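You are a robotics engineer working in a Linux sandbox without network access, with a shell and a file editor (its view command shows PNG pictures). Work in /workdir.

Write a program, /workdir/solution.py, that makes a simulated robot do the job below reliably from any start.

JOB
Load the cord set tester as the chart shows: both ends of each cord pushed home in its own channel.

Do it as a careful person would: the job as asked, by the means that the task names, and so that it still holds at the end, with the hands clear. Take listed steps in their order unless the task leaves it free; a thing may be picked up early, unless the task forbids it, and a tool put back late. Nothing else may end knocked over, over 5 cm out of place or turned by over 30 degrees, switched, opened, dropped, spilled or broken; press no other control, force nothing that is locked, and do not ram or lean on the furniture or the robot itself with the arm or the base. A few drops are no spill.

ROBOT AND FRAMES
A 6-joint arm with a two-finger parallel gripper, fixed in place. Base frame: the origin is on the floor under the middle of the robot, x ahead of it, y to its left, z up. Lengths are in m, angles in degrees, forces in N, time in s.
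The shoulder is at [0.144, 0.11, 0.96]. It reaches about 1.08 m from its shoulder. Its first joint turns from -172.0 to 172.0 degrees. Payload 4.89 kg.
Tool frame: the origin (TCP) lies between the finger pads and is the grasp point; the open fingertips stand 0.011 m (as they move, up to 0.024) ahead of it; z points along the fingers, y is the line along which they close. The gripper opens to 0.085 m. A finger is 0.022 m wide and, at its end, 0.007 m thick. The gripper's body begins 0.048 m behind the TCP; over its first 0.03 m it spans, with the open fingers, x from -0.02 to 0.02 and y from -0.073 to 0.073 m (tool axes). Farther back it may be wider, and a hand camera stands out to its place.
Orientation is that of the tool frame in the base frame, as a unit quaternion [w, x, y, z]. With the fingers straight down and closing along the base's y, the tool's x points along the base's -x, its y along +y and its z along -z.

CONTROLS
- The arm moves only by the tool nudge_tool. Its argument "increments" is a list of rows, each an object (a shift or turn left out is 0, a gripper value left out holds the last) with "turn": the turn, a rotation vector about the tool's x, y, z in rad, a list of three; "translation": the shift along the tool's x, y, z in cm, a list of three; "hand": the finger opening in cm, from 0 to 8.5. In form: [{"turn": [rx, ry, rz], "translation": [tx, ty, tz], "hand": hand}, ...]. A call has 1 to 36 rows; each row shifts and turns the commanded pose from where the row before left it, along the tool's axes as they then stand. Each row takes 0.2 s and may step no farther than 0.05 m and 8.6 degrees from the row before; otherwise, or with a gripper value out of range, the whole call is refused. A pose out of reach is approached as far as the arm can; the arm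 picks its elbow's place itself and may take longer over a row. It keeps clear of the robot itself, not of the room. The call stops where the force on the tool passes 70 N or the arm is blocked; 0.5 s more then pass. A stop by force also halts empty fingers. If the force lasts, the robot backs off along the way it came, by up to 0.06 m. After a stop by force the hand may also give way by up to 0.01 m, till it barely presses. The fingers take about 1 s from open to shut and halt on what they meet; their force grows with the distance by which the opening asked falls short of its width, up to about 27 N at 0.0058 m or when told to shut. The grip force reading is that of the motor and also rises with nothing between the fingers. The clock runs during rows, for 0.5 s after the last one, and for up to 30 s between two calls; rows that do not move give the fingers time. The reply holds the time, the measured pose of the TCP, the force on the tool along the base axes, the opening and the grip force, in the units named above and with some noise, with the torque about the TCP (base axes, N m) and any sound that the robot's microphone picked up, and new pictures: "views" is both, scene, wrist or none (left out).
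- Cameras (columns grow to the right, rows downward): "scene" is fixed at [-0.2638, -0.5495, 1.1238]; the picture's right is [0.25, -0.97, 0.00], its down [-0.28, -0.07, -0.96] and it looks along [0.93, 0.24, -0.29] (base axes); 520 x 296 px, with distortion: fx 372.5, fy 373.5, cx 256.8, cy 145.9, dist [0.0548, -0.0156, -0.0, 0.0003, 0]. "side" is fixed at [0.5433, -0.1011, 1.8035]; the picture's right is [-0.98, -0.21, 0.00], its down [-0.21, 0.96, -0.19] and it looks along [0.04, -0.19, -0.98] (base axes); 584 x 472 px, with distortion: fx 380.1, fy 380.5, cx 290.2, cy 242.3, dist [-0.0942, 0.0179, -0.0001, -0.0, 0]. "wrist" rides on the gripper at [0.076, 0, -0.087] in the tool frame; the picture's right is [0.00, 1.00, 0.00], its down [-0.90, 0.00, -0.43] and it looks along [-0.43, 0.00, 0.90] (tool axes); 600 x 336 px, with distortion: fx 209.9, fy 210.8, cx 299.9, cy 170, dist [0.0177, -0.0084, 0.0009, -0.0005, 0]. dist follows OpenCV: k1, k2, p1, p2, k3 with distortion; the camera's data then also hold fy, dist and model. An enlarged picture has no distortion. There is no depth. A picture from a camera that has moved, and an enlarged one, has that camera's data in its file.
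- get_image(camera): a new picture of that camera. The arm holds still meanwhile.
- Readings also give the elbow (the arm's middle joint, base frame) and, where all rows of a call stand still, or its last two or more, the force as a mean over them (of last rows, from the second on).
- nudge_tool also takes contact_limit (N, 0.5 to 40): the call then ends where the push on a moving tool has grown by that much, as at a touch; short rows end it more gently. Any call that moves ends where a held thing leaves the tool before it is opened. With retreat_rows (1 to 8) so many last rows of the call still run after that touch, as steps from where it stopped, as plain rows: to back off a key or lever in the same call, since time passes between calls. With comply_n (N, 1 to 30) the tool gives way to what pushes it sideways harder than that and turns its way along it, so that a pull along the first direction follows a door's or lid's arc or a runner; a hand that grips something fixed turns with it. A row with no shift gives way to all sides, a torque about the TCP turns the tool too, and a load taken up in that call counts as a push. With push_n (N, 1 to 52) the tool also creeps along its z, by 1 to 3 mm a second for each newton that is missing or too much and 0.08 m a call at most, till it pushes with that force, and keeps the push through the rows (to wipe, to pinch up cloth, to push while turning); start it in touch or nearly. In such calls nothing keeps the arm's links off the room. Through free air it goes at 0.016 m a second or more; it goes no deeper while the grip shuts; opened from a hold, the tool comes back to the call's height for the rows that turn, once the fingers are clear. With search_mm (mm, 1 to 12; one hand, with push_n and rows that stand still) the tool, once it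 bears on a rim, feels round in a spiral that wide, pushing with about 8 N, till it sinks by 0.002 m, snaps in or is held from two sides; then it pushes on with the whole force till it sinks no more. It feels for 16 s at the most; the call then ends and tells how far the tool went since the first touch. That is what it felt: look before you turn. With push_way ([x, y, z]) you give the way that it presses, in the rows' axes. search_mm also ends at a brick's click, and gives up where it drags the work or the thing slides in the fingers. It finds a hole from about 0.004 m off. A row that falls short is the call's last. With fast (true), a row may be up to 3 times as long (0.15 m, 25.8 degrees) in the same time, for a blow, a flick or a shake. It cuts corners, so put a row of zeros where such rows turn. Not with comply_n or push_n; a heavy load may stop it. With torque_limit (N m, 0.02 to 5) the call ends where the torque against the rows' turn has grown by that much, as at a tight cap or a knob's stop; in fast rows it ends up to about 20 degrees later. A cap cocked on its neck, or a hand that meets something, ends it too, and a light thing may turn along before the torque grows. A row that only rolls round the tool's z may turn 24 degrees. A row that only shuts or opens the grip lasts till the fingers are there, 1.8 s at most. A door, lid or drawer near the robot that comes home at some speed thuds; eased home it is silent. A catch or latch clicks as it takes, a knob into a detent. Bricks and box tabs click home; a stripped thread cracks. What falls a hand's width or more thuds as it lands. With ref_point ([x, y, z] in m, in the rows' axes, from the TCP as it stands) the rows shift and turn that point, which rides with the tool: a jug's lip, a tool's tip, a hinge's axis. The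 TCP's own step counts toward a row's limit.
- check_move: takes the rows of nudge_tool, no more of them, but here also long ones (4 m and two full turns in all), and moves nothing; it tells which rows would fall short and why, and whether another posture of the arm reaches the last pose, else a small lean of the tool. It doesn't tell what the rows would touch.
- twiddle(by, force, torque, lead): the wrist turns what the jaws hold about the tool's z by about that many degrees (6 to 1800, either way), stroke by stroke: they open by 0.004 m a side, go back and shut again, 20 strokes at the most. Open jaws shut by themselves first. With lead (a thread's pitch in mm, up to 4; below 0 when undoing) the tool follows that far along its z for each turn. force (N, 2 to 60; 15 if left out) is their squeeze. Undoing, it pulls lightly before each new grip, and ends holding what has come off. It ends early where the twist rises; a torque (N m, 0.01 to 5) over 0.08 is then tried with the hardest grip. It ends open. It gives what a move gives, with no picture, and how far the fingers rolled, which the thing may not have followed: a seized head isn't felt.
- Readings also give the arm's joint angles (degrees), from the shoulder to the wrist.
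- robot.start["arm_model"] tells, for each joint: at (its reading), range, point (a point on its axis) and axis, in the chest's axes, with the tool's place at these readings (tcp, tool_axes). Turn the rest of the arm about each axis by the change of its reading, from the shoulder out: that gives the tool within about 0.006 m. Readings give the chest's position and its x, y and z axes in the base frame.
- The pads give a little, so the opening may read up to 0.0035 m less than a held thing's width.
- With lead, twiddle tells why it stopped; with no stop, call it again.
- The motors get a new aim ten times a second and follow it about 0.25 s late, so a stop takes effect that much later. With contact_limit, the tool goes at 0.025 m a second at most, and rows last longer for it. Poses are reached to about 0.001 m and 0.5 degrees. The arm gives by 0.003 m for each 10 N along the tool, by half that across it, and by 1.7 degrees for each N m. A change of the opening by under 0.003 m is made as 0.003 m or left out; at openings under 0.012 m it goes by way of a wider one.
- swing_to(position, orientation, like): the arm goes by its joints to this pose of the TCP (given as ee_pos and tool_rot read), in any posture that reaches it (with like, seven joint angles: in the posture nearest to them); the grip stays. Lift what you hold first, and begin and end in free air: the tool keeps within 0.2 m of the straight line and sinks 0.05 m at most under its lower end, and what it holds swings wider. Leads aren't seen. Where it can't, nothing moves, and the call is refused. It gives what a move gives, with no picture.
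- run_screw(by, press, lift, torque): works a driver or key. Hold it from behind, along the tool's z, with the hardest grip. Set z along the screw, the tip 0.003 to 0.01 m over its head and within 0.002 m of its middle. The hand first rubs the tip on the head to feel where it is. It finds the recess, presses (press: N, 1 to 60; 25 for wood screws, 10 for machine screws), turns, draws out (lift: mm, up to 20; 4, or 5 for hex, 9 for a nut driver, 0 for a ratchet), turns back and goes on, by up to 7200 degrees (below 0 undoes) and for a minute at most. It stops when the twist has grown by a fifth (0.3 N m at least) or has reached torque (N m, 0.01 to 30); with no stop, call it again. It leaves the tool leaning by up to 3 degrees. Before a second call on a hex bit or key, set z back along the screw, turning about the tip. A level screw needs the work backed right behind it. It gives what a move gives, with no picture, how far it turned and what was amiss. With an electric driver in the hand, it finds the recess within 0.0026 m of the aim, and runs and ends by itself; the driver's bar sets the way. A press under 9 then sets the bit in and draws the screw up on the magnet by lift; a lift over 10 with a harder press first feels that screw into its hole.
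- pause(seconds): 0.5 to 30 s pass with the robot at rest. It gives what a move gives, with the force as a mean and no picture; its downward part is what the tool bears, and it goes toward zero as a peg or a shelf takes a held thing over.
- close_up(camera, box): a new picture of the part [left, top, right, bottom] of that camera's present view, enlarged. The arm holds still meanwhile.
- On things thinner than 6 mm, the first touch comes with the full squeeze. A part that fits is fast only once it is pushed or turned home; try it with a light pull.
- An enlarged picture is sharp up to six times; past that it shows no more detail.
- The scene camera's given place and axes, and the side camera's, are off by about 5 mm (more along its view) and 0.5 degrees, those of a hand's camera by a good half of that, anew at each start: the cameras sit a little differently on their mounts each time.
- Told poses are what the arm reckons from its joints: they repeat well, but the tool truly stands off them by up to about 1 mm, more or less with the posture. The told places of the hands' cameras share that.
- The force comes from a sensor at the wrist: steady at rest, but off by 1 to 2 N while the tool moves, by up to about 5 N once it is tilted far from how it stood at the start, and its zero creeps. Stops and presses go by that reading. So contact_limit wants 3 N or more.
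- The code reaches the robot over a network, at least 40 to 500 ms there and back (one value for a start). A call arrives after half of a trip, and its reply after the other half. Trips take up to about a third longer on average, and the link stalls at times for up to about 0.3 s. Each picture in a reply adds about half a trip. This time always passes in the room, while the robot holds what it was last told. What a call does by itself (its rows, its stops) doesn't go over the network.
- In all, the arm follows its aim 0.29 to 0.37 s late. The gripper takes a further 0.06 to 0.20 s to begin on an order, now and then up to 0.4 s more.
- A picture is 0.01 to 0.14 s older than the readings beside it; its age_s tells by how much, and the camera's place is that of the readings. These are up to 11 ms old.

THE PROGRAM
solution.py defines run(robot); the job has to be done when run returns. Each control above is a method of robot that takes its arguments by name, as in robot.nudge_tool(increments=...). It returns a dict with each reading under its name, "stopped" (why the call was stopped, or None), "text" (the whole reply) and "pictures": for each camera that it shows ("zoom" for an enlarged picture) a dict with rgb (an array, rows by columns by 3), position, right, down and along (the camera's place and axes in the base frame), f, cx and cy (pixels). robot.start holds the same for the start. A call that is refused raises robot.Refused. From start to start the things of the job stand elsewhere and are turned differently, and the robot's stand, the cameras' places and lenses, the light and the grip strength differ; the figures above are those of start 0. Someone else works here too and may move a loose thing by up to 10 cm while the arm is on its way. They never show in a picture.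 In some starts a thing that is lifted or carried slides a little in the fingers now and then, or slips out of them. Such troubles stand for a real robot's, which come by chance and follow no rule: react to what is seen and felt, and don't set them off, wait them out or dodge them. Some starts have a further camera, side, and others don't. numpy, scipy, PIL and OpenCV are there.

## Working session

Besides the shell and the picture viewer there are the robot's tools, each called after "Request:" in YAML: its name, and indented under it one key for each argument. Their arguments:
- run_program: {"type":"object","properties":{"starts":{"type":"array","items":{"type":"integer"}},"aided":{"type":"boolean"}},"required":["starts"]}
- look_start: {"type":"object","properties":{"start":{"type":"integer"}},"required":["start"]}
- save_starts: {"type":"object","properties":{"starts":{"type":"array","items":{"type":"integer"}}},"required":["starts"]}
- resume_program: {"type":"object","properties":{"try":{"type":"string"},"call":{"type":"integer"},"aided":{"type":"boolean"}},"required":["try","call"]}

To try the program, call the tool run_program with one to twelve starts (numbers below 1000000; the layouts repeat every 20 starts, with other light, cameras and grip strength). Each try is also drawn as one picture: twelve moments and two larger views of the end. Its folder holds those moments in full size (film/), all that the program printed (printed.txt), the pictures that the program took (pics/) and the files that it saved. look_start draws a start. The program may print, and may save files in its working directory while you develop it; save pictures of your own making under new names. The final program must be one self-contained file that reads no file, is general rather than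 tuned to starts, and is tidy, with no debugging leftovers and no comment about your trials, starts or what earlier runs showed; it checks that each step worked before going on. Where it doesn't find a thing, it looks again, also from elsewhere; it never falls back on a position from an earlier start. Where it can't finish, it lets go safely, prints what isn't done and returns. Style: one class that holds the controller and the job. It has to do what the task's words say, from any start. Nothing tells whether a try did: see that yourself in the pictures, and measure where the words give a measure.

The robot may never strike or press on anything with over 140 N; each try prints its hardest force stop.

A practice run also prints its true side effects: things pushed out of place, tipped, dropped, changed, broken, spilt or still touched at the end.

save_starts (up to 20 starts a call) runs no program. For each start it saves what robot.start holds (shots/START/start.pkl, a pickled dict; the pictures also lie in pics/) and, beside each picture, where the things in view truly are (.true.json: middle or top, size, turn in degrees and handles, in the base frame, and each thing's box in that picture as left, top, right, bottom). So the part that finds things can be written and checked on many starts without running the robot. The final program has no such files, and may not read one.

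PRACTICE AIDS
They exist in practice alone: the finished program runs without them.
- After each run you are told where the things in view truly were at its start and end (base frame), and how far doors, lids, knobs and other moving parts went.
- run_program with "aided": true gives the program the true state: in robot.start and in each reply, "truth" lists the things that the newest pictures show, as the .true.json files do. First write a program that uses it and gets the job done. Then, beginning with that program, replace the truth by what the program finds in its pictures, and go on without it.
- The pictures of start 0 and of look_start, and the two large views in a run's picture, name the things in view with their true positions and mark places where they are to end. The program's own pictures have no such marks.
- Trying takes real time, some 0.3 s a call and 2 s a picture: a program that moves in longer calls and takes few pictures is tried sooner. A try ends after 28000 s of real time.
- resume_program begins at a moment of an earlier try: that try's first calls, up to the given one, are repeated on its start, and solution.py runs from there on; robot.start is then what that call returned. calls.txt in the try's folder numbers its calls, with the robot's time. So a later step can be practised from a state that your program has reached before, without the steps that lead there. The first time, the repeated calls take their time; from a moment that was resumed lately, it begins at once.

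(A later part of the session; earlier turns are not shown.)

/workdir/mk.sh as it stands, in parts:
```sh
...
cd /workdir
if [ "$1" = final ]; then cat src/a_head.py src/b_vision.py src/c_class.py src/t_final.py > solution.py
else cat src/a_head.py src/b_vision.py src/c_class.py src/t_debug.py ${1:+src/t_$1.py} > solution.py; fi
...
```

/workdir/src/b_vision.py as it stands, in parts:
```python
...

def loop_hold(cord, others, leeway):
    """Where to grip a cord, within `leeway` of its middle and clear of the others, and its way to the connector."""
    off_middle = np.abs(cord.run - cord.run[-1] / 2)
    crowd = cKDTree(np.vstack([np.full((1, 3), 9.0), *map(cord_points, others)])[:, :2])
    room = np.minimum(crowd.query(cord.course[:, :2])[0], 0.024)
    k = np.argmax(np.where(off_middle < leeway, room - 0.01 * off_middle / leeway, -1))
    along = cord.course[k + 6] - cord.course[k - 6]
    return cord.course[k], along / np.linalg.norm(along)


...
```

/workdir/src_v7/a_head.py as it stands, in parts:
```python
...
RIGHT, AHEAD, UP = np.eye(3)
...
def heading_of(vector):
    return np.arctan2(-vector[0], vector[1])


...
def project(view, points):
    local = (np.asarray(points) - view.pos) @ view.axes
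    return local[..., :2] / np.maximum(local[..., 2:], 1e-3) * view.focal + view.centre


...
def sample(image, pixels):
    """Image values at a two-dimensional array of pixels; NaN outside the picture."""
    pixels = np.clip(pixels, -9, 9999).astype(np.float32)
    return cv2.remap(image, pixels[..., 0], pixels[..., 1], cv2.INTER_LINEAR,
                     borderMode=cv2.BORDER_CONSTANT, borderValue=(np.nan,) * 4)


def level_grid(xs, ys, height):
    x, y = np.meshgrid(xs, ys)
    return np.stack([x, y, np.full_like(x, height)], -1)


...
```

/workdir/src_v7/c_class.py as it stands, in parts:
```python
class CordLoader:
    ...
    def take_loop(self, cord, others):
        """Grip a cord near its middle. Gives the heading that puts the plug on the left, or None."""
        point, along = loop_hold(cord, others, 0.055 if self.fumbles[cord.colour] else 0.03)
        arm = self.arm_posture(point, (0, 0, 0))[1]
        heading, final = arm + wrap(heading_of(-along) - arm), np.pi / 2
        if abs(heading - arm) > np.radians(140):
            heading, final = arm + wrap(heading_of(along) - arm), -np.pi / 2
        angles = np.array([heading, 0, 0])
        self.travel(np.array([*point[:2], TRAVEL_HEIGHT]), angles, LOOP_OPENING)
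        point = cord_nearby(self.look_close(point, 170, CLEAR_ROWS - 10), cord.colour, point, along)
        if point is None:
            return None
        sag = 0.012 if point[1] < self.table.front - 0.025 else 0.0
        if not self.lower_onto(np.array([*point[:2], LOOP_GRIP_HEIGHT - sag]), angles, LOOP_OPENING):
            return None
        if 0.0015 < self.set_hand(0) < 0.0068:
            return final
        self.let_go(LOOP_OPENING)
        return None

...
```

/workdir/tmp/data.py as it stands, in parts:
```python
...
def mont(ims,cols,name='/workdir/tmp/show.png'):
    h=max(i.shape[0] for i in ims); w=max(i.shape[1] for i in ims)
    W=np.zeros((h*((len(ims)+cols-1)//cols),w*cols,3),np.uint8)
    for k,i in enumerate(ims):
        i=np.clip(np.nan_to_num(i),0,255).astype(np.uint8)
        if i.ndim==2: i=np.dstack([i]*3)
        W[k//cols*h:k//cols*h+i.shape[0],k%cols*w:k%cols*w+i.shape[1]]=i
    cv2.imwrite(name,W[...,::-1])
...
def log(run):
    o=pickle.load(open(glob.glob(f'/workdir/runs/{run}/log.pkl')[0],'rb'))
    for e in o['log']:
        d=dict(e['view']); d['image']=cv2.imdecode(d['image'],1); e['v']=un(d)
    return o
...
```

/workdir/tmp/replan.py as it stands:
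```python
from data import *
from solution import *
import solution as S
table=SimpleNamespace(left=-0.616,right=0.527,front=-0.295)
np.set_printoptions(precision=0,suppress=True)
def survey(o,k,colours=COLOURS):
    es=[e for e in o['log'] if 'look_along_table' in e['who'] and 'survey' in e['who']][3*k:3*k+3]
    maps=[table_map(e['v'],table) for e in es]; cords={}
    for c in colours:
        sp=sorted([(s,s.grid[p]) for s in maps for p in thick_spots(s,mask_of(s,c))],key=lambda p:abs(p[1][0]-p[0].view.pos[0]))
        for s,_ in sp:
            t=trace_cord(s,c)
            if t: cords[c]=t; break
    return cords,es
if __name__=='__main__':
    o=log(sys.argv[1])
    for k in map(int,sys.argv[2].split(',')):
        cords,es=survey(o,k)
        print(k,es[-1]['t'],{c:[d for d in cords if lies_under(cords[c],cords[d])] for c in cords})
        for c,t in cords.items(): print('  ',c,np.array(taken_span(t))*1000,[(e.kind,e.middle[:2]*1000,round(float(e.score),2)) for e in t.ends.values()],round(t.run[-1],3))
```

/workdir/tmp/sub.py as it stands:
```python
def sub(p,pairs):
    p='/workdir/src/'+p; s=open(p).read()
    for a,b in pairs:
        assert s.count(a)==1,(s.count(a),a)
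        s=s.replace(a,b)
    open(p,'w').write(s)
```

Request:
run_program:
  starts: [703,725,749,731,753,709,754,739,724,730,741,752]

```text
start 703: the program ran to its end; ended at 704 s after 333 calls; force stops 0; side effects: none; picture: runs/038_start703/film.png
truly, at the start (base frame, m): white cord middle [0.455, -0.219, 0.744]; white plug middle [0.568, -0.224, 0.749], turned -101.0 degrees; white connector middle [0.549, -0.281, 0.748], turned -109.0 degrees; orange cord middle [0.355, -0.275, 0.744]; orange plug middle [0.455, -0.326, 0.749], turned -131.0 degrees; orange connector middle [0.415, -0.37, 0.748], turned -139.0 degrees; black cord middle [0.615, 0.017, 0.744]; black plug middle [0.728, 0.008, 0.749], turned -102.0 degrees; black connector middle [0.706, -0.049, 0.748], turned -110.0 degrees; red cord middle [0.233, -0.479, 0.744]; red plug middle [0.344, -0.498, 0.749], turned -106.0 degrees; red connector middle [0.319, -0.552, 0.748], turned -114.0 degrees; yellow cord middle [0.573, -0.073, 0.744]; yellow plug middle [0.676, -0.119, 0.749], turned -131.0 degrees; yellow connector middle [0.638, -0.165, 0.748], turned -139.0 degrees
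truly, at the end (base frame, m): white cord middle [0.715, -0.057, 0.761]; white plug middle [0.806, -0.116, 0.78], turned -135.0 degrees; white connector middle [0.766, -0.155, 0.78], turned -135.0 degrees; orange cord middle [0.62, -0.151, 0.761]; orange plug middle [0.718, -0.204, 0.78], turned -135.0 degrees; orange connector middle [0.678, -0.243, 0.78], turned -135.0 degrees; black cord middle [0.539, -0.233, 0.76]; black plug middle [0.629, -0.293, 0.78], turned -135.0 degrees; black connector middle [0.59, -0.332, 0.78], turned -135.0 degrees; red cord middle [0.452, -0.321, 0.76]; red plug middle [0.541, -0.381, 0.78], turned -135.0 degrees; red connector middle [0.501, -0.42, 0.78], turned -135.0 degrees; yellow cord middle [0.353, -0.419, 0.761]; yellow plug middle [0.453, -0.469, 0.78], turned -135.0 degrees; yellow connector middle [0.413, -0.509, 0.78], turned -135.0 degrees
All cords are plugged in.

start 725: the program ran to its end; ended at 641 s after 349 calls; force stops 0; side effects: none; picture: runs/038_start725/film.png
truly, at the start (base frame, m): white cord middle [0.537, -0.268, 0.744]; white plug middle [0.626, -0.336, 0.749], turned -136.0 degrees; white connector middle [0.578, -0.372, 0.748], turned -144.0 degrees; orange cord middle [0.411, -0.429, 0.744]; orange plug middle [0.495, -0.459, 0.749], turned -97.0 degrees; orange connector middle [0.487, -0.519, 0.748], turned -105.0 degrees; black cord middle [0.797, -0.047, 0.744]; black plug middle [0.878, -0.126, 0.749], turned -142.0 degrees; black connector middle [0.826, -0.156, 0.748], turned -150.0 degrees; red cord middle [0.32, -0.379, 0.743]; red plug middle [0.37, -0.481, 0.749], turned -160.0 degrees; red connector middle [0.31, -0.491, 0.748], turned -168.0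 degrees; yellow cord middle [0.705, -0.136, 0.744]; yellow plug middle [0.757, -0.236, 0.749], turned -169.0 degrees; yellow connector middle [0.698, -0.248, 0.748], turned -177.0 degrees
truly, at the end (base frame, m): white cord middle [0.75, -0.163, 0.761]; white plug middle [0.841, -0.222, 0.78], turned -135.0 degrees; white connector middle [0.802, -0.261, 0.78], turned -135.0 degrees; orange cord middle [0.702, -0.238, 0.762]; orange plug middle [0.753, -0.31, 0.779], turned -136.0 degrees; orange connector middle [0.713, -0.349, 0.78], turned -135.0 degrees; black cord middle [0.575, -0.339, 0.76]; black plug middle [0.665, -0.399, 0.78], turned -135.0 degrees; black connector middle [0.625, -0.438, 0.78], turned -135.0 degrees; red cord middle [0.488, -0.427, 0.769]; red plug middle [0.576, -0.487, 0.78], turned -135.0 degrees; red connector middle [0.536, -0.526, 0.78], turned -135.0 degrees; yellow cord middle [0.388, -0.525, 0.761]; yellow plug middle [0.488, -0.575, 0.78], turned -135.0 degrees; yellow connector middle [0.448, -0.615, 0.78], turned -135.0 degrees
All cords are plugged in.

start 749: the program ran to its end; ended at 855 s after 387 calls; force stops 0; side effects: none; picture: runs/038_start749/film.png
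truly, at the start (base frame, m): white cord middle [0.369, -0.348, 0.745]; white plug middle [0.457, -0.415, 0.749], turned -134.0 degrees; white connector middle [0.411, -0.454, 0.748], turned -144.0 degrees; orange cord middle [0.276, -0.453, 0.744]; orange plug middle [0.357, -0.532, 0.749], turned -148.0 degrees; orange connector middle [0.305, -0.562, 0.748], turned -156.0 degrees; black cord middle [0.544, -0.106, 0.744]; black plug middle [0.637, -0.171, 0.749], turned -132.0 degrees; black connector middle [0.59, -0.209, 0.748], turned -140.0 degrees; red cord middle [0.159, -0.547, 0.744]; red plug middle [0.255, -0.605, 0.749], turned -128.0 degrees; red connector middle [0.211, -0.646, 0.748], turned -136.0 degrees; yellow cord middle [0.425, -0.272, 0.746]; yellow plug middle [0.54, -0.303, 0.749], turned -122.0 degrees; yellow connector middle [0.499, -0.346, 0.748], turned -125.0 degrees; loading chart middle [0.736, -0.649, 0.873], turned -135.0 degrees
truly, at the end (base frame, m): white cord middle [0.609, -0.234, 0.76]; white plug middle [0.7, -0.293, 0.78], turned -135.0 degrees; white connector middle [0.66, -0.332, 0.78], turned -135.0 degrees; orange cord middle [0.514, -0.328, 0.761]; orange plug middle [0.612, -0.381, 0.78], turned -135.0 degrees; orange connector middle [0.572, -0.42, 0.78], turned -135.0 degrees; black cord middle [0.434, -0.41, 0.769]; black plug middle [0.523, -0.469, 0.78], turned -135.0 degrees; black connector middle [0.483, -0.509, 0.78], turned -135.0 degrees; red cord middle [0.346, -0.498, 0.76]; red plug middle [0.435, -0.558, 0.78], turned -135.0 degrees; red connector middle [0.395, -0.597, 0.78], turned -135.0 degrees; yellow cord middle [0.246, -0.597, 0.761]; yellow plug middle [0.347, -0.646, 0.78], turned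 -135.0 degrees; yellow connector middle [0.307, -0.686, 0.78], turned -135.0 degrees
All cords are plugged in.

start 731: the program ran to its end; ended at 750 s after 362 calls; force stops 0; side effects: none; picture: runs/038_start731/film.png
truly, at the start (base frame, m): white cord middle [0.472, -0.227, 0.744]; white plug middle [0.584, -0.255, 0.749], turned -112.0 degrees; white connector middle [0.548, -0.307, 0.749], turned -121.0 degrees; orange cord middle [0.444, -0.281, 0.745]; orange plug middle [0.527, -0.356, 0.749], turned -146.0 degrees; orange connector middle [0.48, -0.391, 0.748], turned -155.0 degrees; black cord middle [0.74, 0.051, 0.744]; black plug middle [0.804, -0.042, 0.749], turned -153.0 degrees; black connector middle [0.747, -0.062, 0.748], turned -161.0 degrees; red cord middle [0.313, -0.37, 0.744]; red plug middle [0.386, -0.456, 0.749], turned -146.0 degrees; red connector middle [0.331, -0.481, 0.748], turned -154.0 degrees; yellow cord middle [0.571, -0.101, 0.744]; yellow plug middle [0.678, -0.136, 0.749], turned -125.0 degrees; yellow connector middle [0.645, -0.186, 0.748], turned -133.0 degrees
truly, at the end (base frame, m): white cord middle [0.75, -0.092, 0.761]; white plug middle [0.841, -0.151, 0.78], turned -135.0 degrees; white connector middle [0.802, -0.19, 0.78], turned -135.0 degrees; orange cord middle [0.654, -0.188, 0.761]; orange plug middle [0.753, -0.24, 0.78], turned -135.0 degrees; orange connector middle [0.713, -0.279, 0.78], turned -135.0 degrees; black cord middle [0.574, -0.269, 0.76]; black plug middle [0.665, -0.328, 0.78], turned -135.0 degrees; black connector middle [0.625, -0.367, 0.78], turned -135.0 degrees; red cord middle [0.487, -0.356, 0.761]; red plug middle [0.576, -0.416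, 0.78], turned -135.0 degrees; red connector middle [0.536, -0.456, 0.78], turned -135.0 degrees; yellow cord middle [0.388, -0.454, 0.761]; yellow plug middle [0.488, -0.505, 0.78], turned -135.0 degrees; yellow connector middle [0.448, -0.544, 0.78], turned -135.0 degrees
All cords are plugged in.

start 753: the program ran to its end; ended at 614 s after 349 calls; force stops 0; side effects: none; picture: runs/038_start753/film.png
truly, at the start (base frame, m): white cord middle [0.415, -0.432, 0.744]; white plug middle [0.524, -0.461, 0.749], turned -113.0 degrees; white connector middle [0.493, -0.512, 0.748], turned -121.0 degrees; orange cord middle [0.29, -0.496, 0.745]; orange plug middle [0.397, -0.527, 0.749], turned -119.0 degrees; orange connector middle [0.369, -0.58, 0.748], turned -133.0 degrees; black cord middle [0.558, -0.175, 0.745]; black plug middle [0.666, -0.21, 0.749], turned -112.0 degrees; black connector middle [0.632, -0.26, 0.748], turned -126.0 degrees; red cord middle [0.239, -0.511, 0.745]; red plug middle [0.296, -0.61, 0.749], turned -153.0 degrees; red connector middle [0.237, -0.621, 0.748], turned -166.0 degrees; yellow cord middle [0.542, -0.255, 0.744]; yellow plug middle [0.623, -0.333, 0.749], turned -151.0 degrees; yellow connector middle [0.571, -0.365, 0.748], turned -157.0 degrees
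truly, at the end (base frame, m): white cord middle [0.644, -0.269, 0.761]; white plug middle [0.735, -0.328, 0.78], turned -135.0 degrees; white connector middle [0.695, -0.367, 0.78], turned -135.0 degrees; orange cord middle [0.549, -0.364, 0.762]; orange plug middle [0.647, -0.416, 0.78], turned -135.0 degrees; orange connector middle [0.607, -0.456, 0.78], turned -135.0 degrees; black cord middle [0.468, -0.446, 0.76]; black plug middle [0.559, -0.505, 0.78], turned -135.0 degrees; black connector middle [0.519, -0.544, 0.78], turned -135.0 degrees; red cord middle [0.381, -0.533, 0.76]; red plug middle [0.47, -0.593, 0.78], turned -135.0 degrees; red connector middle [0.43, -0.633, 0.78], turned -135.0 degrees; yellow cord middle [0.282, -0.631, 0.761]; yellow plug middle [0.382, -0.682, 0.78], turned -135.0 degrees; yellow connector middle [0.342, -0.721, 0.78], turned -135.0 degrees
All cords are plugged in.

start 709: the program ran to its end; ended at 701 s after 359 calls; force stops 0; side effects: none; picture: runs/038_start709/film.png
truly, at the start (base frame, m): white cord middle [0.369, -0.348, 0.745]; white plug middle [0.457, -0.415, 0.749], turned -134.0 degrees; white connector middle [0.411, -0.454, 0.748], turned -144.0 degrees; orange cord middle [0.276, -0.453, 0.744]; orange plug middle [0.357, -0.532, 0.749], turned -148.0 degrees; orange connector middle [0.305, -0.562, 0.748], turned -156.0 degrees; black cord middle [0.544, -0.106, 0.744]; black plug middle [0.637, -0.171, 0.749], turned -132.0 degrees; black connector middle [0.59, -0.209, 0.748], turned -140.0 degrees; red cord middle [0.159, -0.547, 0.744]; red plug middle [0.255, -0.605, 0.749], turned -128.0 degrees; red connector middle [0.211, -0.646, 0.748], turned -136.0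 degrees; yellow cord middle [0.425, -0.272, 0.746]; yellow plug middle [0.54, -0.303, 0.749], turned -122.0 degrees; yellow connector middle [0.499, -0.346, 0.748], turned -125.0 degrees
truly, at the end (base frame, m): white cord middle [0.609, -0.234, 0.761]; white plug middle [0.7, -0.293, 0.78], turned -135.0 degrees; white connector middle [0.66, -0.332, 0.78], turned -135.0 degrees; orange cord middle [0.514, -0.328, 0.761]; orange plug middle [0.612, -0.381, 0.78], turned -135.0 degrees; orange connector middle [0.572, -0.42, 0.78], turned -135.0 degrees; black cord middle [0.433, -0.409, 0.76]; black plug middle [0.523, -0.469, 0.78], turned -135.0 degrees; black connector middle [0.483, -0.509, 0.779], turned -135.0 degrees; red cord middle [0.346, -0.498, 0.761]; red plug middle [0.435, -0.558, 0.78], turned -135.0 degrees; red connector middle [0.395, -0.597, 0.78], turned -135.0 degrees; yellow cord middle [0.245, -0.598, 0.761]; yellow plug middle [0.347, -0.646, 0.78], turned -135.0 degrees; yellow connector middle [0.307, -0.686, 0.78], turned -135.0 degrees
All cords are plugged in.

start 754: the program ran to its end; ended at 623 s after 346 calls; force stops 0; side effects: none; picture: runs/038_start754/film.png
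truly, at the start (base frame, m): white cord middle [0.647, -0.269, 0.744]; white plug middle [0.731, -0.344, 0.749], turned -142.0 degrees; white connector middle [0.68, -0.376, 0.748], turned -148.0 degrees; orange cord middle [0.513, -0.396, 0.744]; orange plug middle [0.623, -0.42, 0.749], turned -117.0 degrees; orange connector middle [0.595, -0.473, 0.748], turned -125.0 degrees; black cord middle [0.732, -0.076, 0.744]; black plug middle [0.834, -0.125, 0.749], turned -123.0 degrees; black connector middle [0.793, -0.17, 0.748], turned -131.0 degrees; red cord middle [0.365, -0.429, 0.744]; red plug middle [0.45, -0.503, 0.749], turned -138.0 degrees; red connector middle [0.399, -0.536, 0.748], turned -146.0 degrees; yellow cord middle [0.657, -0.181, 0.745]; yellow plug middle [0.76, -0.223, 0.749], turned -128.0 degrees; yellow connector middle [0.729, -0.27, 0.748], turned -137.0 degrees
truly, at the end (base frame, m): white cord middle [0.821, -0.164, 0.76]; white plug middle [0.912, -0.222, 0.78], turned -135.0 degrees; white connector middle [0.872, -0.261, 0.78], turned -135.0 degrees; orange cord middle [0.726, -0.257, 0.76]; orange plug middle [0.824, -0.31, 0.78], turned -135.0 degrees; orange connector middle [0.784, -0.35, 0.779], turned -135.0 degrees; black cord middle [0.645, -0.339, 0.76]; black plug middle [0.735, -0.399, 0.78], turned -135.0 degrees; black connector middle [0.695, -0.438, 0.779], turned -135.0 degrees; red cord middle [0.557, -0.427, 0.76]; red plug middle [0.647, -0.487, 0.78], turned -135.0 degrees; red connector middle [0.607, -0.526, 0.78], turned -135.0 degrees; yellow cord middle [0.459, -0.525, 0.761]; yellow plug middle [0.559, -0.576, 0.78], turned -135.0 degrees; yellow connector middle [0.519, -0.615, 0.78], turned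 -135.0 degrees; loading chart middle [0.841, -0.663, 0.873], turned -135.0 degrees
All cords are plugged in.

start 739: the program ran to its end; ended at 738 s after 363 calls; force stops 0; side effects: none; picture: runs/038_start739/film.png
truly, at the start (base frame, m): white cord middle [0.432, -0.356, 0.744]; white plug middle [0.541, -0.387, 0.749], turned -114.0 degrees; white connector middle [0.509, -0.438, 0.748], turned -122.0 degrees; orange cord middle [0.373, -0.462, 0.744]; orange plug middle [0.474, -0.514, 0.749], turned -132.0 degrees; orange connector middle [0.433, -0.558, 0.748], turned -140.0 degrees; black cord middle [0.607, -0.202, 0.745]; black plug middle [0.721, -0.19, 0.749], turned -91.0 degrees; black connector middle [0.707, -0.249, 0.748], turned -99.0 degrees; red cord middle [0.209, -0.562, 0.744]; red plug middle [0.312, -0.608, 0.749], turned -120.0 degrees; red connector middle [0.273, -0.654, 0.748], turned -128.0 degrees; yellow cord middle [0.575, -0.24, 0.745]; yellow plug middle [0.653, -0.322, 0.749], turned -152.0 degrees; yellow connector middle [0.599, -0.35, 0.748], turned -160.0 degrees
truly, at the end (base frame, m): white cord middle [0.68, -0.234, 0.761]; white plug middle [0.771, -0.293, 0.78], turned -135.0 degrees; white connector middle [0.731, -0.332, 0.78], turned -135.0 degrees; orange cord middle [0.585, -0.328, 0.76]; orange plug middle [0.682, -0.381, 0.78], turned -135.0 degrees; orange connector middle [0.642, -0.42, 0.78], turned -135.0 degrees; black cord middle [0.504, -0.41, 0.761]; black plug middle [0.594, -0.469, 0.78], turned -135.0 degrees; black connector middle [0.554, -0.509, 0.78], turned -135.0 degrees; red cord middle [0.417, -0.498, 0.76]; red plug middle [0.506, -0.558, 0.78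], turned -135.0 degrees; red connector middle [0.466, -0.597, 0.78], turned -135.0 degrees; yellow cord middle [0.318, -0.595, 0.761]; yellow plug middle [0.417, -0.646, 0.78], turned -135.0 degrees; yellow connector middle [0.377, -0.686, 0.78], turned -135.0 degrees
All cords are plugged in.

start 724: the program ran to its end; ended at 582 s after 333 calls; force stops 0; side effects: none; picture: runs/038_start724/film.png
truly, at the start (base frame, m): white cord middle [0.549, -0.204, 0.744]; white plug middle [0.613, -0.297, 0.749], turned -154.0 degrees; white connector middle [0.556, -0.316, 0.748], turned -162.0 degrees; orange cord middle [0.384, -0.321, 0.744]; orange plug middle [0.448, -0.414, 0.749], turned -160.0 degrees; orange connector middle [0.391, -0.433, 0.748], turned -168.0 degrees; black cord middle [0.676, -0.01, 0.744]; black plug middle [0.745, -0.099, 0.749], turned -150.0 degrees; black connector middle [0.69, -0.122, 0.748], turned -157.0 degrees; red cord middle [0.328, -0.425, 0.744]; red plug middle [0.382, -0.524, 0.749], turned -157.0 degrees; red connector middle [0.323, -0.537, 0.748], turned -165.0 degrees; yellow cord middle [0.628, -0.14, 0.744]; yellow plug middle [0.706, -0.222, 0.749], turned -153.0 degrees; yellow connector middle [0.653, -0.25, 0.748], turned -161.0 degrees; sample pack middle [0.064, -0.87, 0.749], turned -55.0 degrees
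truly, at the end (base frame, m): white cord middle [0.715, -0.128, 0.76]; white plug middle [0.806, -0.187, 0.78], turned -135.0 degrees; white connector middle [0.766, -0.226, 0.78], turned -135.0 degrees; orange cord middle [0.62, -0.222, 0.761]; orange plug middle [0.718, -0.275, 0.78], turned -135.0 degrees; orange connector middle [0.678, -0.314, 0.78], turned -135.0 degrees; black cord middle [0.539, -0.304, 0.761]; black plug middle [0.629, -0.363, 0.78], turned -135.0 degrees; black connector middle [0.589, -0.403, 0.78], turned -135.0 degrees; red cord middle [0.452, -0.391, 0.76]; red plug middle [0.541, -0.452, 0.78], turned -135.0 degrees; red connector middle [0.501, -0.491, 0.78], turned -135.0 degrees; yellow cord middle [0.353, -0.489, 0.761]; yellow plug middle [0.453, -0.54, 0.78], turned -135.0 degrees; yellow connector middle [0.413, -0.58, 0.78], turned -135.0 degrees
All cords are plugged in.

start 730: the program ran to its end; ended at 780 s after 345 calls; force stops 0; side effects: none; picture: runs/038_start730/film.png
truly, at the start (base frame, m): white cord middle [0.427, -0.349, 0.744]; white plug middle [0.51, -0.426, 0.749], turned -141.0 degrees; white connector middle [0.458, -0.457, 0.748], turned -149.0 degrees; orange cord middle [0.276, -0.473, 0.744]; orange plug middle [0.384, -0.51, 0.749], turned -123.0 degrees; orange connector middle [0.349, -0.559, 0.748], turned -131.0 degrees; black cord middle [0.707, -0.096, 0.744]; black plug middle [0.781, -0.181, 0.749], turned -146.0 degrees; black connector middle [0.727, -0.207, 0.748], turned -154.0 degrees; red cord middle [0.161, -0.548, 0.744]; red plug middle [0.273, -0.56, 0.749], turned -103.0 degrees; red connector middle [0.251, -0.616, 0.748], turned -111.0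 degrees; yellow cord middle [0.505, -0.172, 0.744]; yellow plug middle [0.587, -0.251, 0.749], turned -150.0 degrees; yellow connector middle [0.535, -0.281, 0.748], turned -158.0 degrees
truly, at the end (base frame, m): white cord middle [0.644, -0.199, 0.761]; white plug middle [0.735, -0.257, 0.78], turned -135.0 degrees; white connector middle [0.695, -0.297, 0.78], turned -135.0 degrees; orange cord middle [0.549, -0.293, 0.761]; orange plug middle [0.647, -0.346, 0.78], turned -135.0 degrees; orange connector middle [0.607, -0.385, 0.78], turned -135.0 degrees; black cord middle [0.468, -0.374, 0.76]; black plug middle [0.559, -0.434, 0.78], turned -135.0 degrees; black connector middle [0.519, -0.473, 0.78], turned -135.0 degrees; red cord middle [0.381, -0.462, 0.76]; red plug middle [0.47, -0.522, 0.78], turned -135.0 degrees; red connector middle [0.43, -0.562, 0.78], turned -135.0 degrees; yellow cord middle [0.282, -0.56, 0.761]; yellow plug middle [0.382, -0.611, 0.78], turned -135.0 degrees; yellow connector middle [0.342, -0.65, 0.78], turned -135.0 degrees
All cords are plugged in.

start 741: the program ran to its end; ended at 667 s after 333 calls; force stops 0; side effects: none; picture: runs/038_start741/film.png
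truly, at the start (base frame, m): white cord middle [0.425, -0.362, 0.744]; white plug middle [0.508, -0.438, 0.749], turned -141.0 degrees; white connector middle [0.457, -0.47, 0.748], turned -149.0 degrees; orange cord middle [0.291, -0.506, 0.744]; orange plug middle [0.404, -0.512, 0.749], turned -107.0 degrees; orange connector middle [0.385, -0.569, 0.748], turned -115.0 degrees; black cord middle [0.626, -0.096, 0.744]; black plug middle [0.689, -0.19, 0.749], turned -153.0 degrees; black connector middle [0.632, -0.209, 0.748], turned -161.0 degrees; red cord middle [0.236, -0.605, 0.744]; red plug middle [0.319, -0.681, 0.749], turned -139.0 degrees; red connector middle [0.268, -0.713, 0.748], turned -146.0 degrees; yellow cord middle [0.485, -0.277, 0.744]; yellow plug middle [0.592, -0.313, 0.749], turned -125.0 degrees; yellow connector middle [0.559, -0.363, 0.748], turned -133.0 degrees
truly, at the end (base frame, m): white cord middle [0.679, -0.234, 0.761]; white plug middle [0.771, -0.293, 0.78], turned -135.0 degrees; white connector middle [0.731, -0.332, 0.78], turned -135.0 degrees; orange cord middle [0.584, -0.328, 0.761]; orange plug middle [0.682, -0.381, 0.78], turned -135.0 degrees; orange connector middle [0.642, -0.42, 0.78], turned -135.0 degrees; black cord middle [0.504, -0.41, 0.76]; black plug middle [0.594, -0.469, 0.78], turned -135.0 degrees; black connector middle [0.554, -0.509, 0.78], turned -135.0 degrees; red cord middle [0.416, -0.498, 0.76]; red plug middle [0.506, -0.558, 0.78], turned -135.0 degrees; red connector middle [0.466, -0.597, 0.78], turned -135.0 degrees; yellow cord middle [0.317, -0.596, 0.761]; yellow plug middle [0.417, -0.646, 0.78], turned -135.0 degrees; yellow connector middle [0.377, -0.686, 0.78],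 turned -135.0 degrees; loading chart middle [0.698, -0.745, 0.873], turned -138.0 degrees
All cords are plugged in.

start 752: the program ran to its end; ended at 614 s after 350 calls; force stops 0; side effects: none; picture: runs/038_start752/film.png
truly, at the start (base frame, m): white cord middle [0.424, -0.406, 0.744]; white plug middle [0.535, -0.388, 0.749], turned -89.0 degrees; white connector middle [0.528, -0.447, 0.748], turned -97.0 degrees; orange cord middle [0.386, -0.462, 0.746]; orange plug middle [0.494, -0.497, 0.749], turned -123.0 degrees; orange connector middle [0.461, -0.547, 0.748], turned -130.0 degrees; black cord middle [0.681, -0.159, 0.744]; black plug middle [0.784, -0.205, 0.749], turned -122.0 degrees; black connector middle [0.746, -0.251, 0.749], turned -129.0 degrees; red cord middle [0.32, -0.528, 0.744]; red plug middle [0.424, -0.576, 0.749], turned -121.0 degrees; red connector middle [0.376, -0.627, 0.748], turned -135.0 degrees; yellow cord middle [0.651, -0.201, 0.745]; yellow plug middle [0.703, -0.303, 0.749], turned -169.0 degrees; yellow connector middle [0.644, -0.313, 0.748], turned -176.0 degrees
truly, at the end (base frame, m): white cord middle [0.715, -0.199, 0.76]; white plug middle [0.806, -0.257, 0.78], turned -135.0 degrees; white connector middle [0.766, -0.296, 0.78], turned -135.0 degrees; orange cord middle [0.62, -0.293, 0.761]; orange plug middle [0.718, -0.346, 0.78], turned -135.0 degrees; orange connector middle [0.678, -0.385, 0.78], turned -135.0 degrees; black cord middle [0.539, -0.375, 0.761]; black plug middle [0.629, -0.434, 0.78], turned -135.0 degrees; black connector middle [0.59, -0.473, 0.78], turned -135.0 degrees; red cord middle [0.451, -0.463, 0.76]; red plug middle [0.541,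 -0.522, 0.78], turned -135.0 degrees; red connector middle [0.501, -0.562, 0.78], turned -135.0 degrees; yellow cord middle [0.353, -0.56, 0.761]; yellow plug middle [0.453, -0.611, 0.78], turned -135.0 degrees; yellow connector middle [0.413, -0.65, 0.78], turned -135.0 degrees
All cords are plugged in.
```

```bash
cd /workdir; python3 tmp/seq.py 038 | cut -c1-330; grep -h -o "heard: [^F]*" runs/038_*/log.txt | sort | uniq -c | sort -rn | cut -c1-150; cat tmp/end.py; cd tmp; python3 end.py 038
```

```text
038_start703 | 54:w-0.43 | 104:b0.0 + + | 213:o-0.29 | 261:r0.125 + + | 367:y0.25 + + | 476:o-0.12 + + | 580:w-0.25 + +
038_start709 | 78:UNWIND | 87:b-0.49 | 133:y0.423 | 181:w-0.25 + + | 278:o-0.12 + + | 373:b0.0 LOST429 + + | 492:r0.125 + + | 587:y0.25 + +
038_start724 | 40:w-0.45 | 83:b0.0 + + | 176:o-0.30 | 218:r0.125 + + | 306:y0.25 + + | 396:o-0.12 + + | 481:w-0.25 + +
038_start725 | 42:w0.403 | 87:b0.0 + + | 182:o-0.39 | 229:r0.125 + + | 322:y0.25 + + | 416:o-0.12 + + | 510:w-0.25 + p4 fail584 +
038_start730 | 58:w-0.48 | 111:b0.0 + + | 231:o-0.32 | 283:r0.125 + + | 395:y0.25 + + | 510:o-0.12 LOST564 + + | 643:w-0.25 + +
038_start731 | 82:UNWIND | 90:b-0.44 | 134:r0.448 | 177:y0.25 + + | 286:o-0.12 fail340 + + | 416:w-0.25 + + | 518:b0.0 + + | 624:r0.125 + +
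038_start739 | 82:UNWIND | 90:w-0.44 | 138:b0.0 + + | 243:o0.428 | 287:r0.125 + + | 390:y0.25 + + | 492:w-0.25 + + | 590:o-0.12 fail643 + +
038_start741 | 47:b-0.49 | 92:w-0.25 + + | 195:o-0.37 | 242:r0.125 + + | 343:y0.25 + + | 446:o-0.12 + + | 543:b0.0 + +
038_start749 | 84:UNWIND | 93:b-0.49 | 139:y0.423 noloop | 167:y0.423 noloop | 252:STRETCH-y | 261:y0.423 | 310:w-0.25 + + | 414:o-0.12 + + | 518:b0.0 + + | 628:r0.125 + + | 730:y0.25 + +
038_start752 | 68:UNWIND | 76:o-0.43 | 122:w0.408 | 164:r0.125 + + | 253:y0.25 + + | 341:b0.0 + + | 424:w-0.25 + + | 514:o-0.12 + +
038_start753 | 70:UNWIND | 77:w-0.44 | 120:b0.0 + + | 211:o-0.30 | 254:r0.125 + + | 340:y0.25 + + | 428:o-0.12 + + | 513:w-0.25 + +
038_start754 | 43:o0.417 | 85:r0.125 + + | 179:y0.25 fail231 + + | 297:w-0.15 | 334:b0.0 + + | 427:w-0.25 + + | 514:o-0.12 + +
    129 heard: None 
    120 heard: snap 
"""end.py prefix: last film frame of each try"""
from data import *
ims=[]
for d in sorted(glob.glob(f'/workdir/runs/{sys.argv[1]}*'),key=lambda d:int(d.split('start')[1])):
    im=cv2.imread(sorted(glob.glob(d+'/film/*.png'))[-1])[...,::-1]; im=cv2.resize(im,(450,round(450*im.shape[0]/im.shape[1])))
    cv2.putText(im,d.split('start')[1],(3,20),0,0.7,(255,0,255),2); ims.append(im)
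mont(ims,4)
```

View /workdir/tmp/show.png

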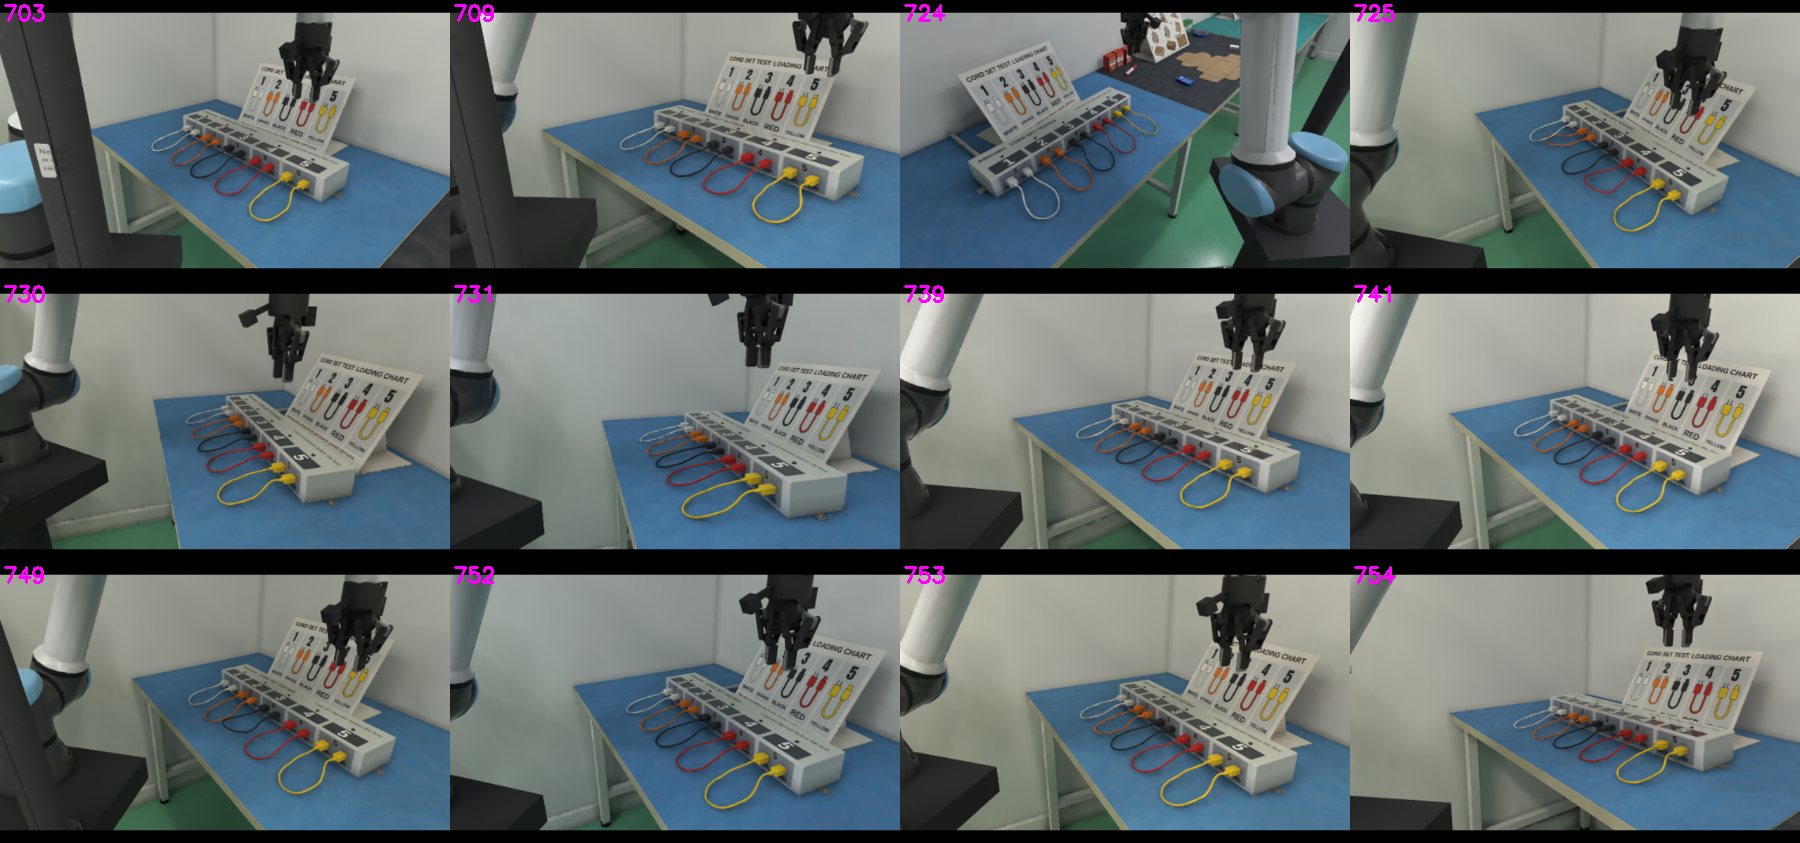

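```bash
cd /workdir; sh(){ echo "== $1"; awk -v a=$2 -v b=$3 '{ if (match($0,/t[0-9]+/)) {t=substr($0,RSTART+1,RLENGTH-1)+0}; if (t>=a && t<=b) print }' runs/038_start$1/log.txt | cut -c1-170; }; sh 749 125 275; sh 709 415 432; sh 730 545 566; sh 731 325 342; sh 739 628 645; sh 754 218 233; sh 725 560 586
```

```text
== 749
t130 carry ['black', -0.4911] -> True 
t139 survey  -> [['white', 'orange', 'black', 'red', 'yellow'], ['white', 'orange', 'black', 'red', 'yellow']] 
t139 next_move  -> ['yellow', 0.4239] 
     t156 stop: in row 11: the force on the tool changed by as much  heard: None F [-0.6 -1.8  4.4] open 0.0237 y -270.4
t158 take_loop  -> None open 23.7
t158 carry ['yellow', 0.4239] -> False 
t167 survey  -> [['white', 'orange', 'black', 'red', 'yellow'], ['white', 'orange', 'black', 'red', 'yellow']] 
t167 next_move  -> ['yellow', 0.4239] 
     t184 stop: in row 11: the force on the tool changed by as much  heard: None F [ 0. -1.  3.] open 0.0241 y -271.0
t186 take_loop  -> None open 24.1
t186 carry ['yellow', 0.4239] -> False 
t195 survey  -> [['white', 'orange', 'black', 'red', 'yellow'], ['white', 'orange', 'black', 'red', 'yellow']] 
     t238 stop:  heard: None F [ 1.1 -0.4 -0.7] open 0.0241 y -179.1
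     t242 stop:  heard: None F [ 1.  -0.3 -0.6] open 0.0241 y -179.6
t252 stretch_out ['yellow', array([ -99.4, -112.4,    2.3])] -> None 
t261 survey  -> [['white', 'orange', 'black', 'red', 'yellow'], ['white', 'orange', 'black', 'red', 'yellow']] 
t261 next_move  -> ['yellow', 0.4239] 
== 709
t415 find_in_lane ['black'] -> plug [-39.8 -97.4   9. ] 10° s0.86 
t426 take_end ['plug', array([-39.8, -97.4,   9. ])] -> True open 24.0
t426 gauge_grip ['black', 'plug [-39.8 -97.4   9. ] 10° s0.86'] -> True pitch -0.5 grip [-1.8 -0.  18.8]
     t429 stop: in row 8: the held thing left the tool; the commande heard: None F [-0.3  0.1  0.5] open 0.0 y -29.1
t432 put_back ['black', 'plug'] -> None 
== 730
t547 find_in_lane ['orange'] -> plug [-160.3  -89.8    9. ] 2° s0.93 
t560 take_end ['plug', array([-160.3,  -89.8,    9. ])] -> True open 24.0
t560 gauge_grip ['orange', 'plug [-160.3  -89.8    9. ] 2° s0.93'] -> True pitch -0.5 grip [-1.   0.2 18.9]
     t564 stop: in row 7: the held thing left the tool; the commande heard: None F [-0.8  0.2  0.2] open 0.0 y -29.5
== 731
t336 take_end ['plug', array([-194.4, -113.4,    9. ])] -> True open 24.1
t336 gauge_grip ['orange', 'plug [-194.4 -113.4    9. ] 12° s0.94'] -> True pitch -0.5 grip [-0.9  0.7 18.7]
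       end_shift take_aim [ 1.3 -8.9]
       socket_shift take_aim [0.4 0.3]
t340 push_home ['orange', 'plug'] -> False 
== 739
t628 find_in_lane ['orange'] -> plug [-160.   -90.7    9. ] 0° s0.92 
t640 take_end ['plug', array([-160. ,  -90.7,    9. ])] -> True open 24.1
t640 gauge_grip ['orange', 'plug [-160.   -90.7    9. ] 0° s0.92'] -> True pitch 0.0 grip [-1.6  0.3 18.1]
       end_shift take_aim [-0.3 -6.6]
       socket_shift take_aim [0.6 0.5]
t643 push_home ['orange', 'plug'] -> False 
== 754
t218 find_in_lane ['yellow'] -> plug [210.5 -92.3   9. ] 0° s0.92 
t228 take_end ['plug', array([210.5, -92.3,   9. ])] -> True open 24.1
t228 gauge_grip ['yellow', 'plug [210.5 -92.3   9. ] 0° s0.92'] -> True pitch 0.0 grip [-1.   1.  18.5]
       end_shift take_aim [ 0.4 -9.6]
       socket_shift take_aim [0.2 0.7]
t231 push_home ['yellow', 'plug'] -> False 
== 725
     t563 stop:  heard: None F [-1.3 -2.4  0.1] open 0.0239 y -11.6
     t566 stop:  heard: snap F [  0.4 -19.3   2.8] open 0.0239 y 0.7
t567 push_home ['white', 'plug'] -> True 
       end_shift seat_gap [-0.1  0.7]
t572 find_in_lane ['white'] -> connector [-223.2  -92.3    8. ] 4° s0.92 
t581 take_end ['connector', array([-223.2,  -92.3,    8. ])] -> True open 21.2
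t581 gauge_grip ['white', 'connector [-223.2  -92.3    8. ] 4° s0.92'] -> True pitch 4.0 grip [-10.7  -0.8  22.2]
       end_shift take_aim [-0.4  4.1]
       socket_shift take_aim [0.2 0.9]
t584 push_home ['white', 'connector'] -> False 
```

```bash
cd /workdir; tail -1 runs/038_start749/log.txt | cut -c150-420; tail -1 runs/038_start709/log.txt | cut -c150-420; cd tmp; cat > t22.py <<'EOF'
from replan import *
ims=[]
for run,ts in (('038_start749',(139,260)),('038_start709',(133,150))):
    o=log(run)
    for e in o['log']:
        if ts[0]-2<=e['t']<=ts[1] and ('take_loop' in e['who'] or 'stretch_out' in e['who']):
            print(run,e['t'],e['who'],e['pose'][0]*1000,np.degrees(heading_of(-e['pose'][1][:,0]))); ims.append(e['v'].image)
    e=[e for e in o['log'] if e['t']<ts[0]+1 and 'survey' in e['who'] and abs(e['v'].pos[0])<0.05][-1]; ims.append(e['v'].image)
mont(ims,3)
EOF
python3 t22.py; sed -n 40,75p ../runs/038_start749/calls.txt | head -0
```

```text
ug', 'connector'}} table namespace(left=np.float64(-0.6161090895316281), right=np.float64(0.5264473267672705), front=np.float64(-0.29532767915422453)) err [-0.4  1.1 -2.5  3.4 -5.  -0.5] origin [0.5121, -0.4988, 0.74]
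nnector', 'plug'}} table namespace(left=np.float64(-0.6161540019094762), right=np.float64(0.5265743285073797), front=np.float64(-0.2950140167810827)) err [ 0.9  1.5 -2.2 -0.1  5.3  5. ] origin [0.5123, -0.4978, 0.7401]
038_start749 149.9 ['take_loop', 'w', 'carry', 'w'] [-103. -288.  129.] 63.85196757029702
038_start749 177.5 ['take_loop', 'w', 'carry', 'w'] [-103. -288.  129.] 63.15522054051559
038_start749 205.7 ['look_down', 'stretch_out', 'w', 'advance'] [ -99. -112.  190.] 0.13754498860966813
038_start709 143.5 ['take_loop', 'w', 'carry', 'w'] [-104. -288.  130.] 64.379350227675
```

View /workdir/tmp/show.png

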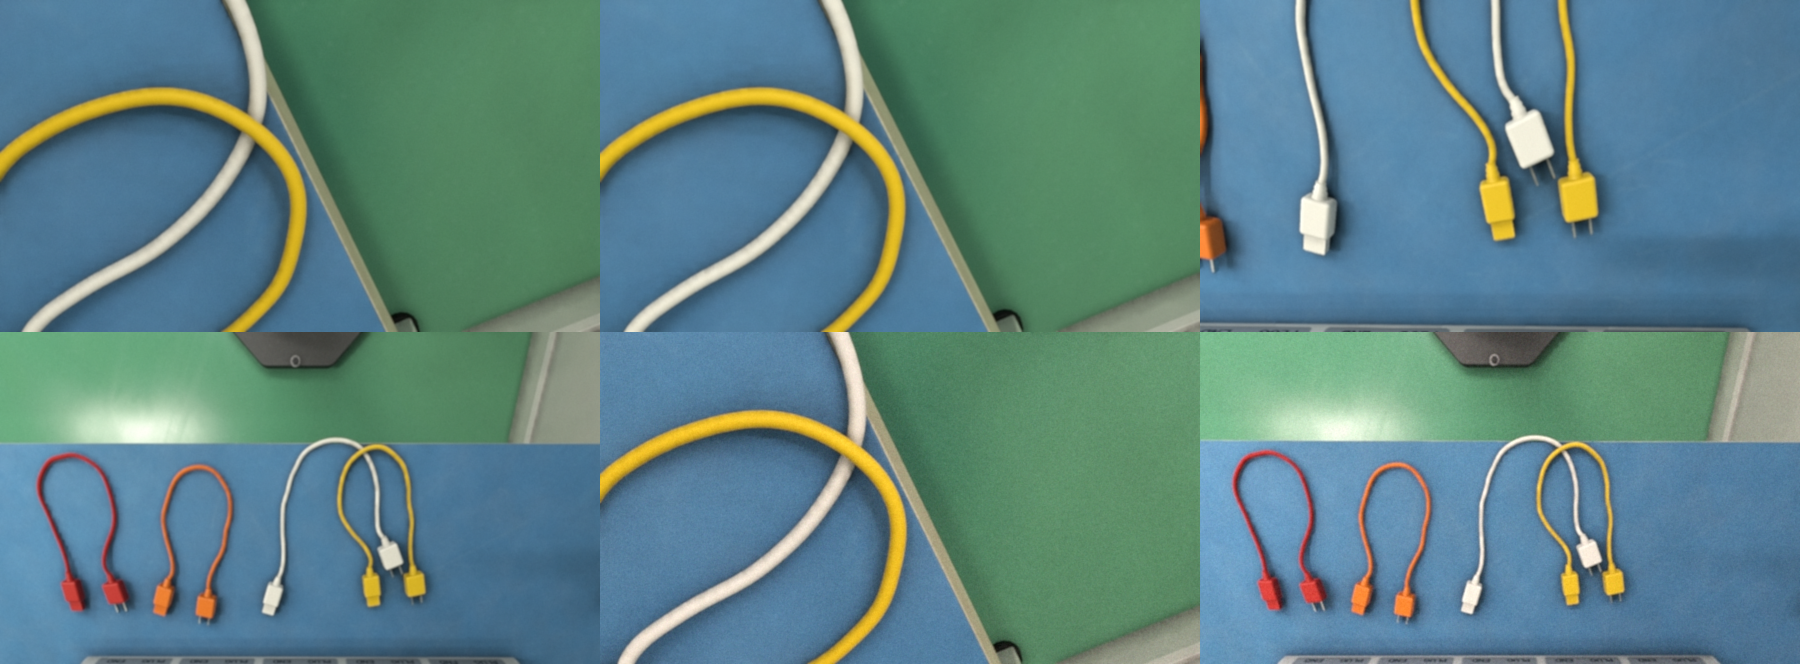

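```bash
cd /workdir/tmp; cat > t23.py <<'EOF'
from replan import *
o=log('038_start749'); ims=[]
for k in (2,3):
    cords,es=survey(o,k); print(es[-1]['t'])
    y=cords['yellow']; others=[c for c in cords.values() if c is not y]
    g=level_grid(np.arange(-.2,0,.0003),np.arange(-.33,-.2,.0003),0.003)
    im=np.nan_to_num(sample(es[1]['v'].image,project(es[1]['v'],g))).astype(np.uint8).copy()
    px=lambda p:((p-g[0,0])[...,:2]/.0003).round().astype(np.int32)
    for c in cords.values(): cv2.polylines(im,[px(c.course)],False,(255,0,255),1)
    cv2.circle(im,px(y.course[np.abs(y.run-y.run[-1]/2).argmin()]).tolist(),4,(0,255,0),-1)
    for lee,col in ((0.03,(255,0,0)),(0.055,(0,0,0))):
        p,a=loop_hold(y,others,lee); n=np.cross(a,UP); print(lee,p*1000,1000*cKDTree(cords['white'].course).query(p)[0])
        for s in (-1,1): cv2.polylines(im,[px(np.array([p+s*u*n+v*a for u,v in ((.012,-.011),(.019,-.011),(.019,.011),(.012,.011))]))],True,col,1)
    ims.append(im[::-1])
mont(ims,2)
EOF
python3 t23.py
```

```text
139.3
0.03 [-103. -289.    2.] 23.679100448966867
0.055 [-104. -288.    2.] 24.252080156033085
166.7
0.03 [-103. -288.    2.] 23.962618224439463
0.055 [-103. -288.    2.] 23.962618224439463
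```

View /workdir/tmp/show.png

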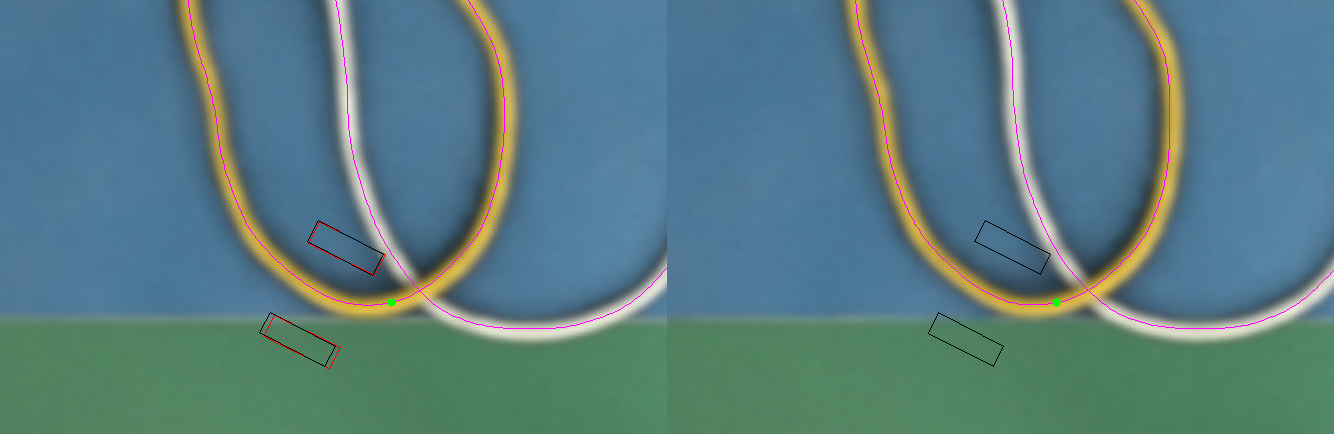

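```bash
cd /workdir; python3 - <<'EOF'
import sys; sys.path.insert(0,'tmp')
from sub import sub
sub('b_vision.py',[('def loop_hold(cord, others, leeway):','def loop_hold(cord, others, leeway, clearance):'),
('room = np.minimum(crowd.query(cord.course[:, :2])[0], 0.024)','room = np.minimum(crowd.query(cord.course[:, :2])[0], clearance)')])
sub('c_class.py',[('''        point, along = loop_hold(cord, others, 0.055 if self.fumbles[cord.colour] else 0.03)
''','''        leeway, clearance = (0.055, 0.036) if self.fumbles[cord.colour] else (0.03, 0.028)
        point, along = loop_hold(cord, others, leeway, clearance)
''')])
EOF
./mk.sh; cd tmp; sed -i 's/for lee,col in ((0.03,(255,0,0)),(0.055,(0,0,0))):/for lee,cl,col in ((0.03,0.028,(255,0,0)),(0.055,0.036,(0,0,0))):/; s/loop_hold(y,others,lee)/loop_hold(y,others,lee,cl)/' t23.py; python3 t23.py; awk 'length>120' ../src/[abc]_*.py
```

```text
139.3
0.03 [-111. -283.    2.] 28.06232046958876
0.055 [ -52. -258.    2.] 36.05037131041145
166.7
0.03 [-110. -284.    2.] 27.918302047099697
0.055 [ -52. -257.    2.] 36.217552592591744
```

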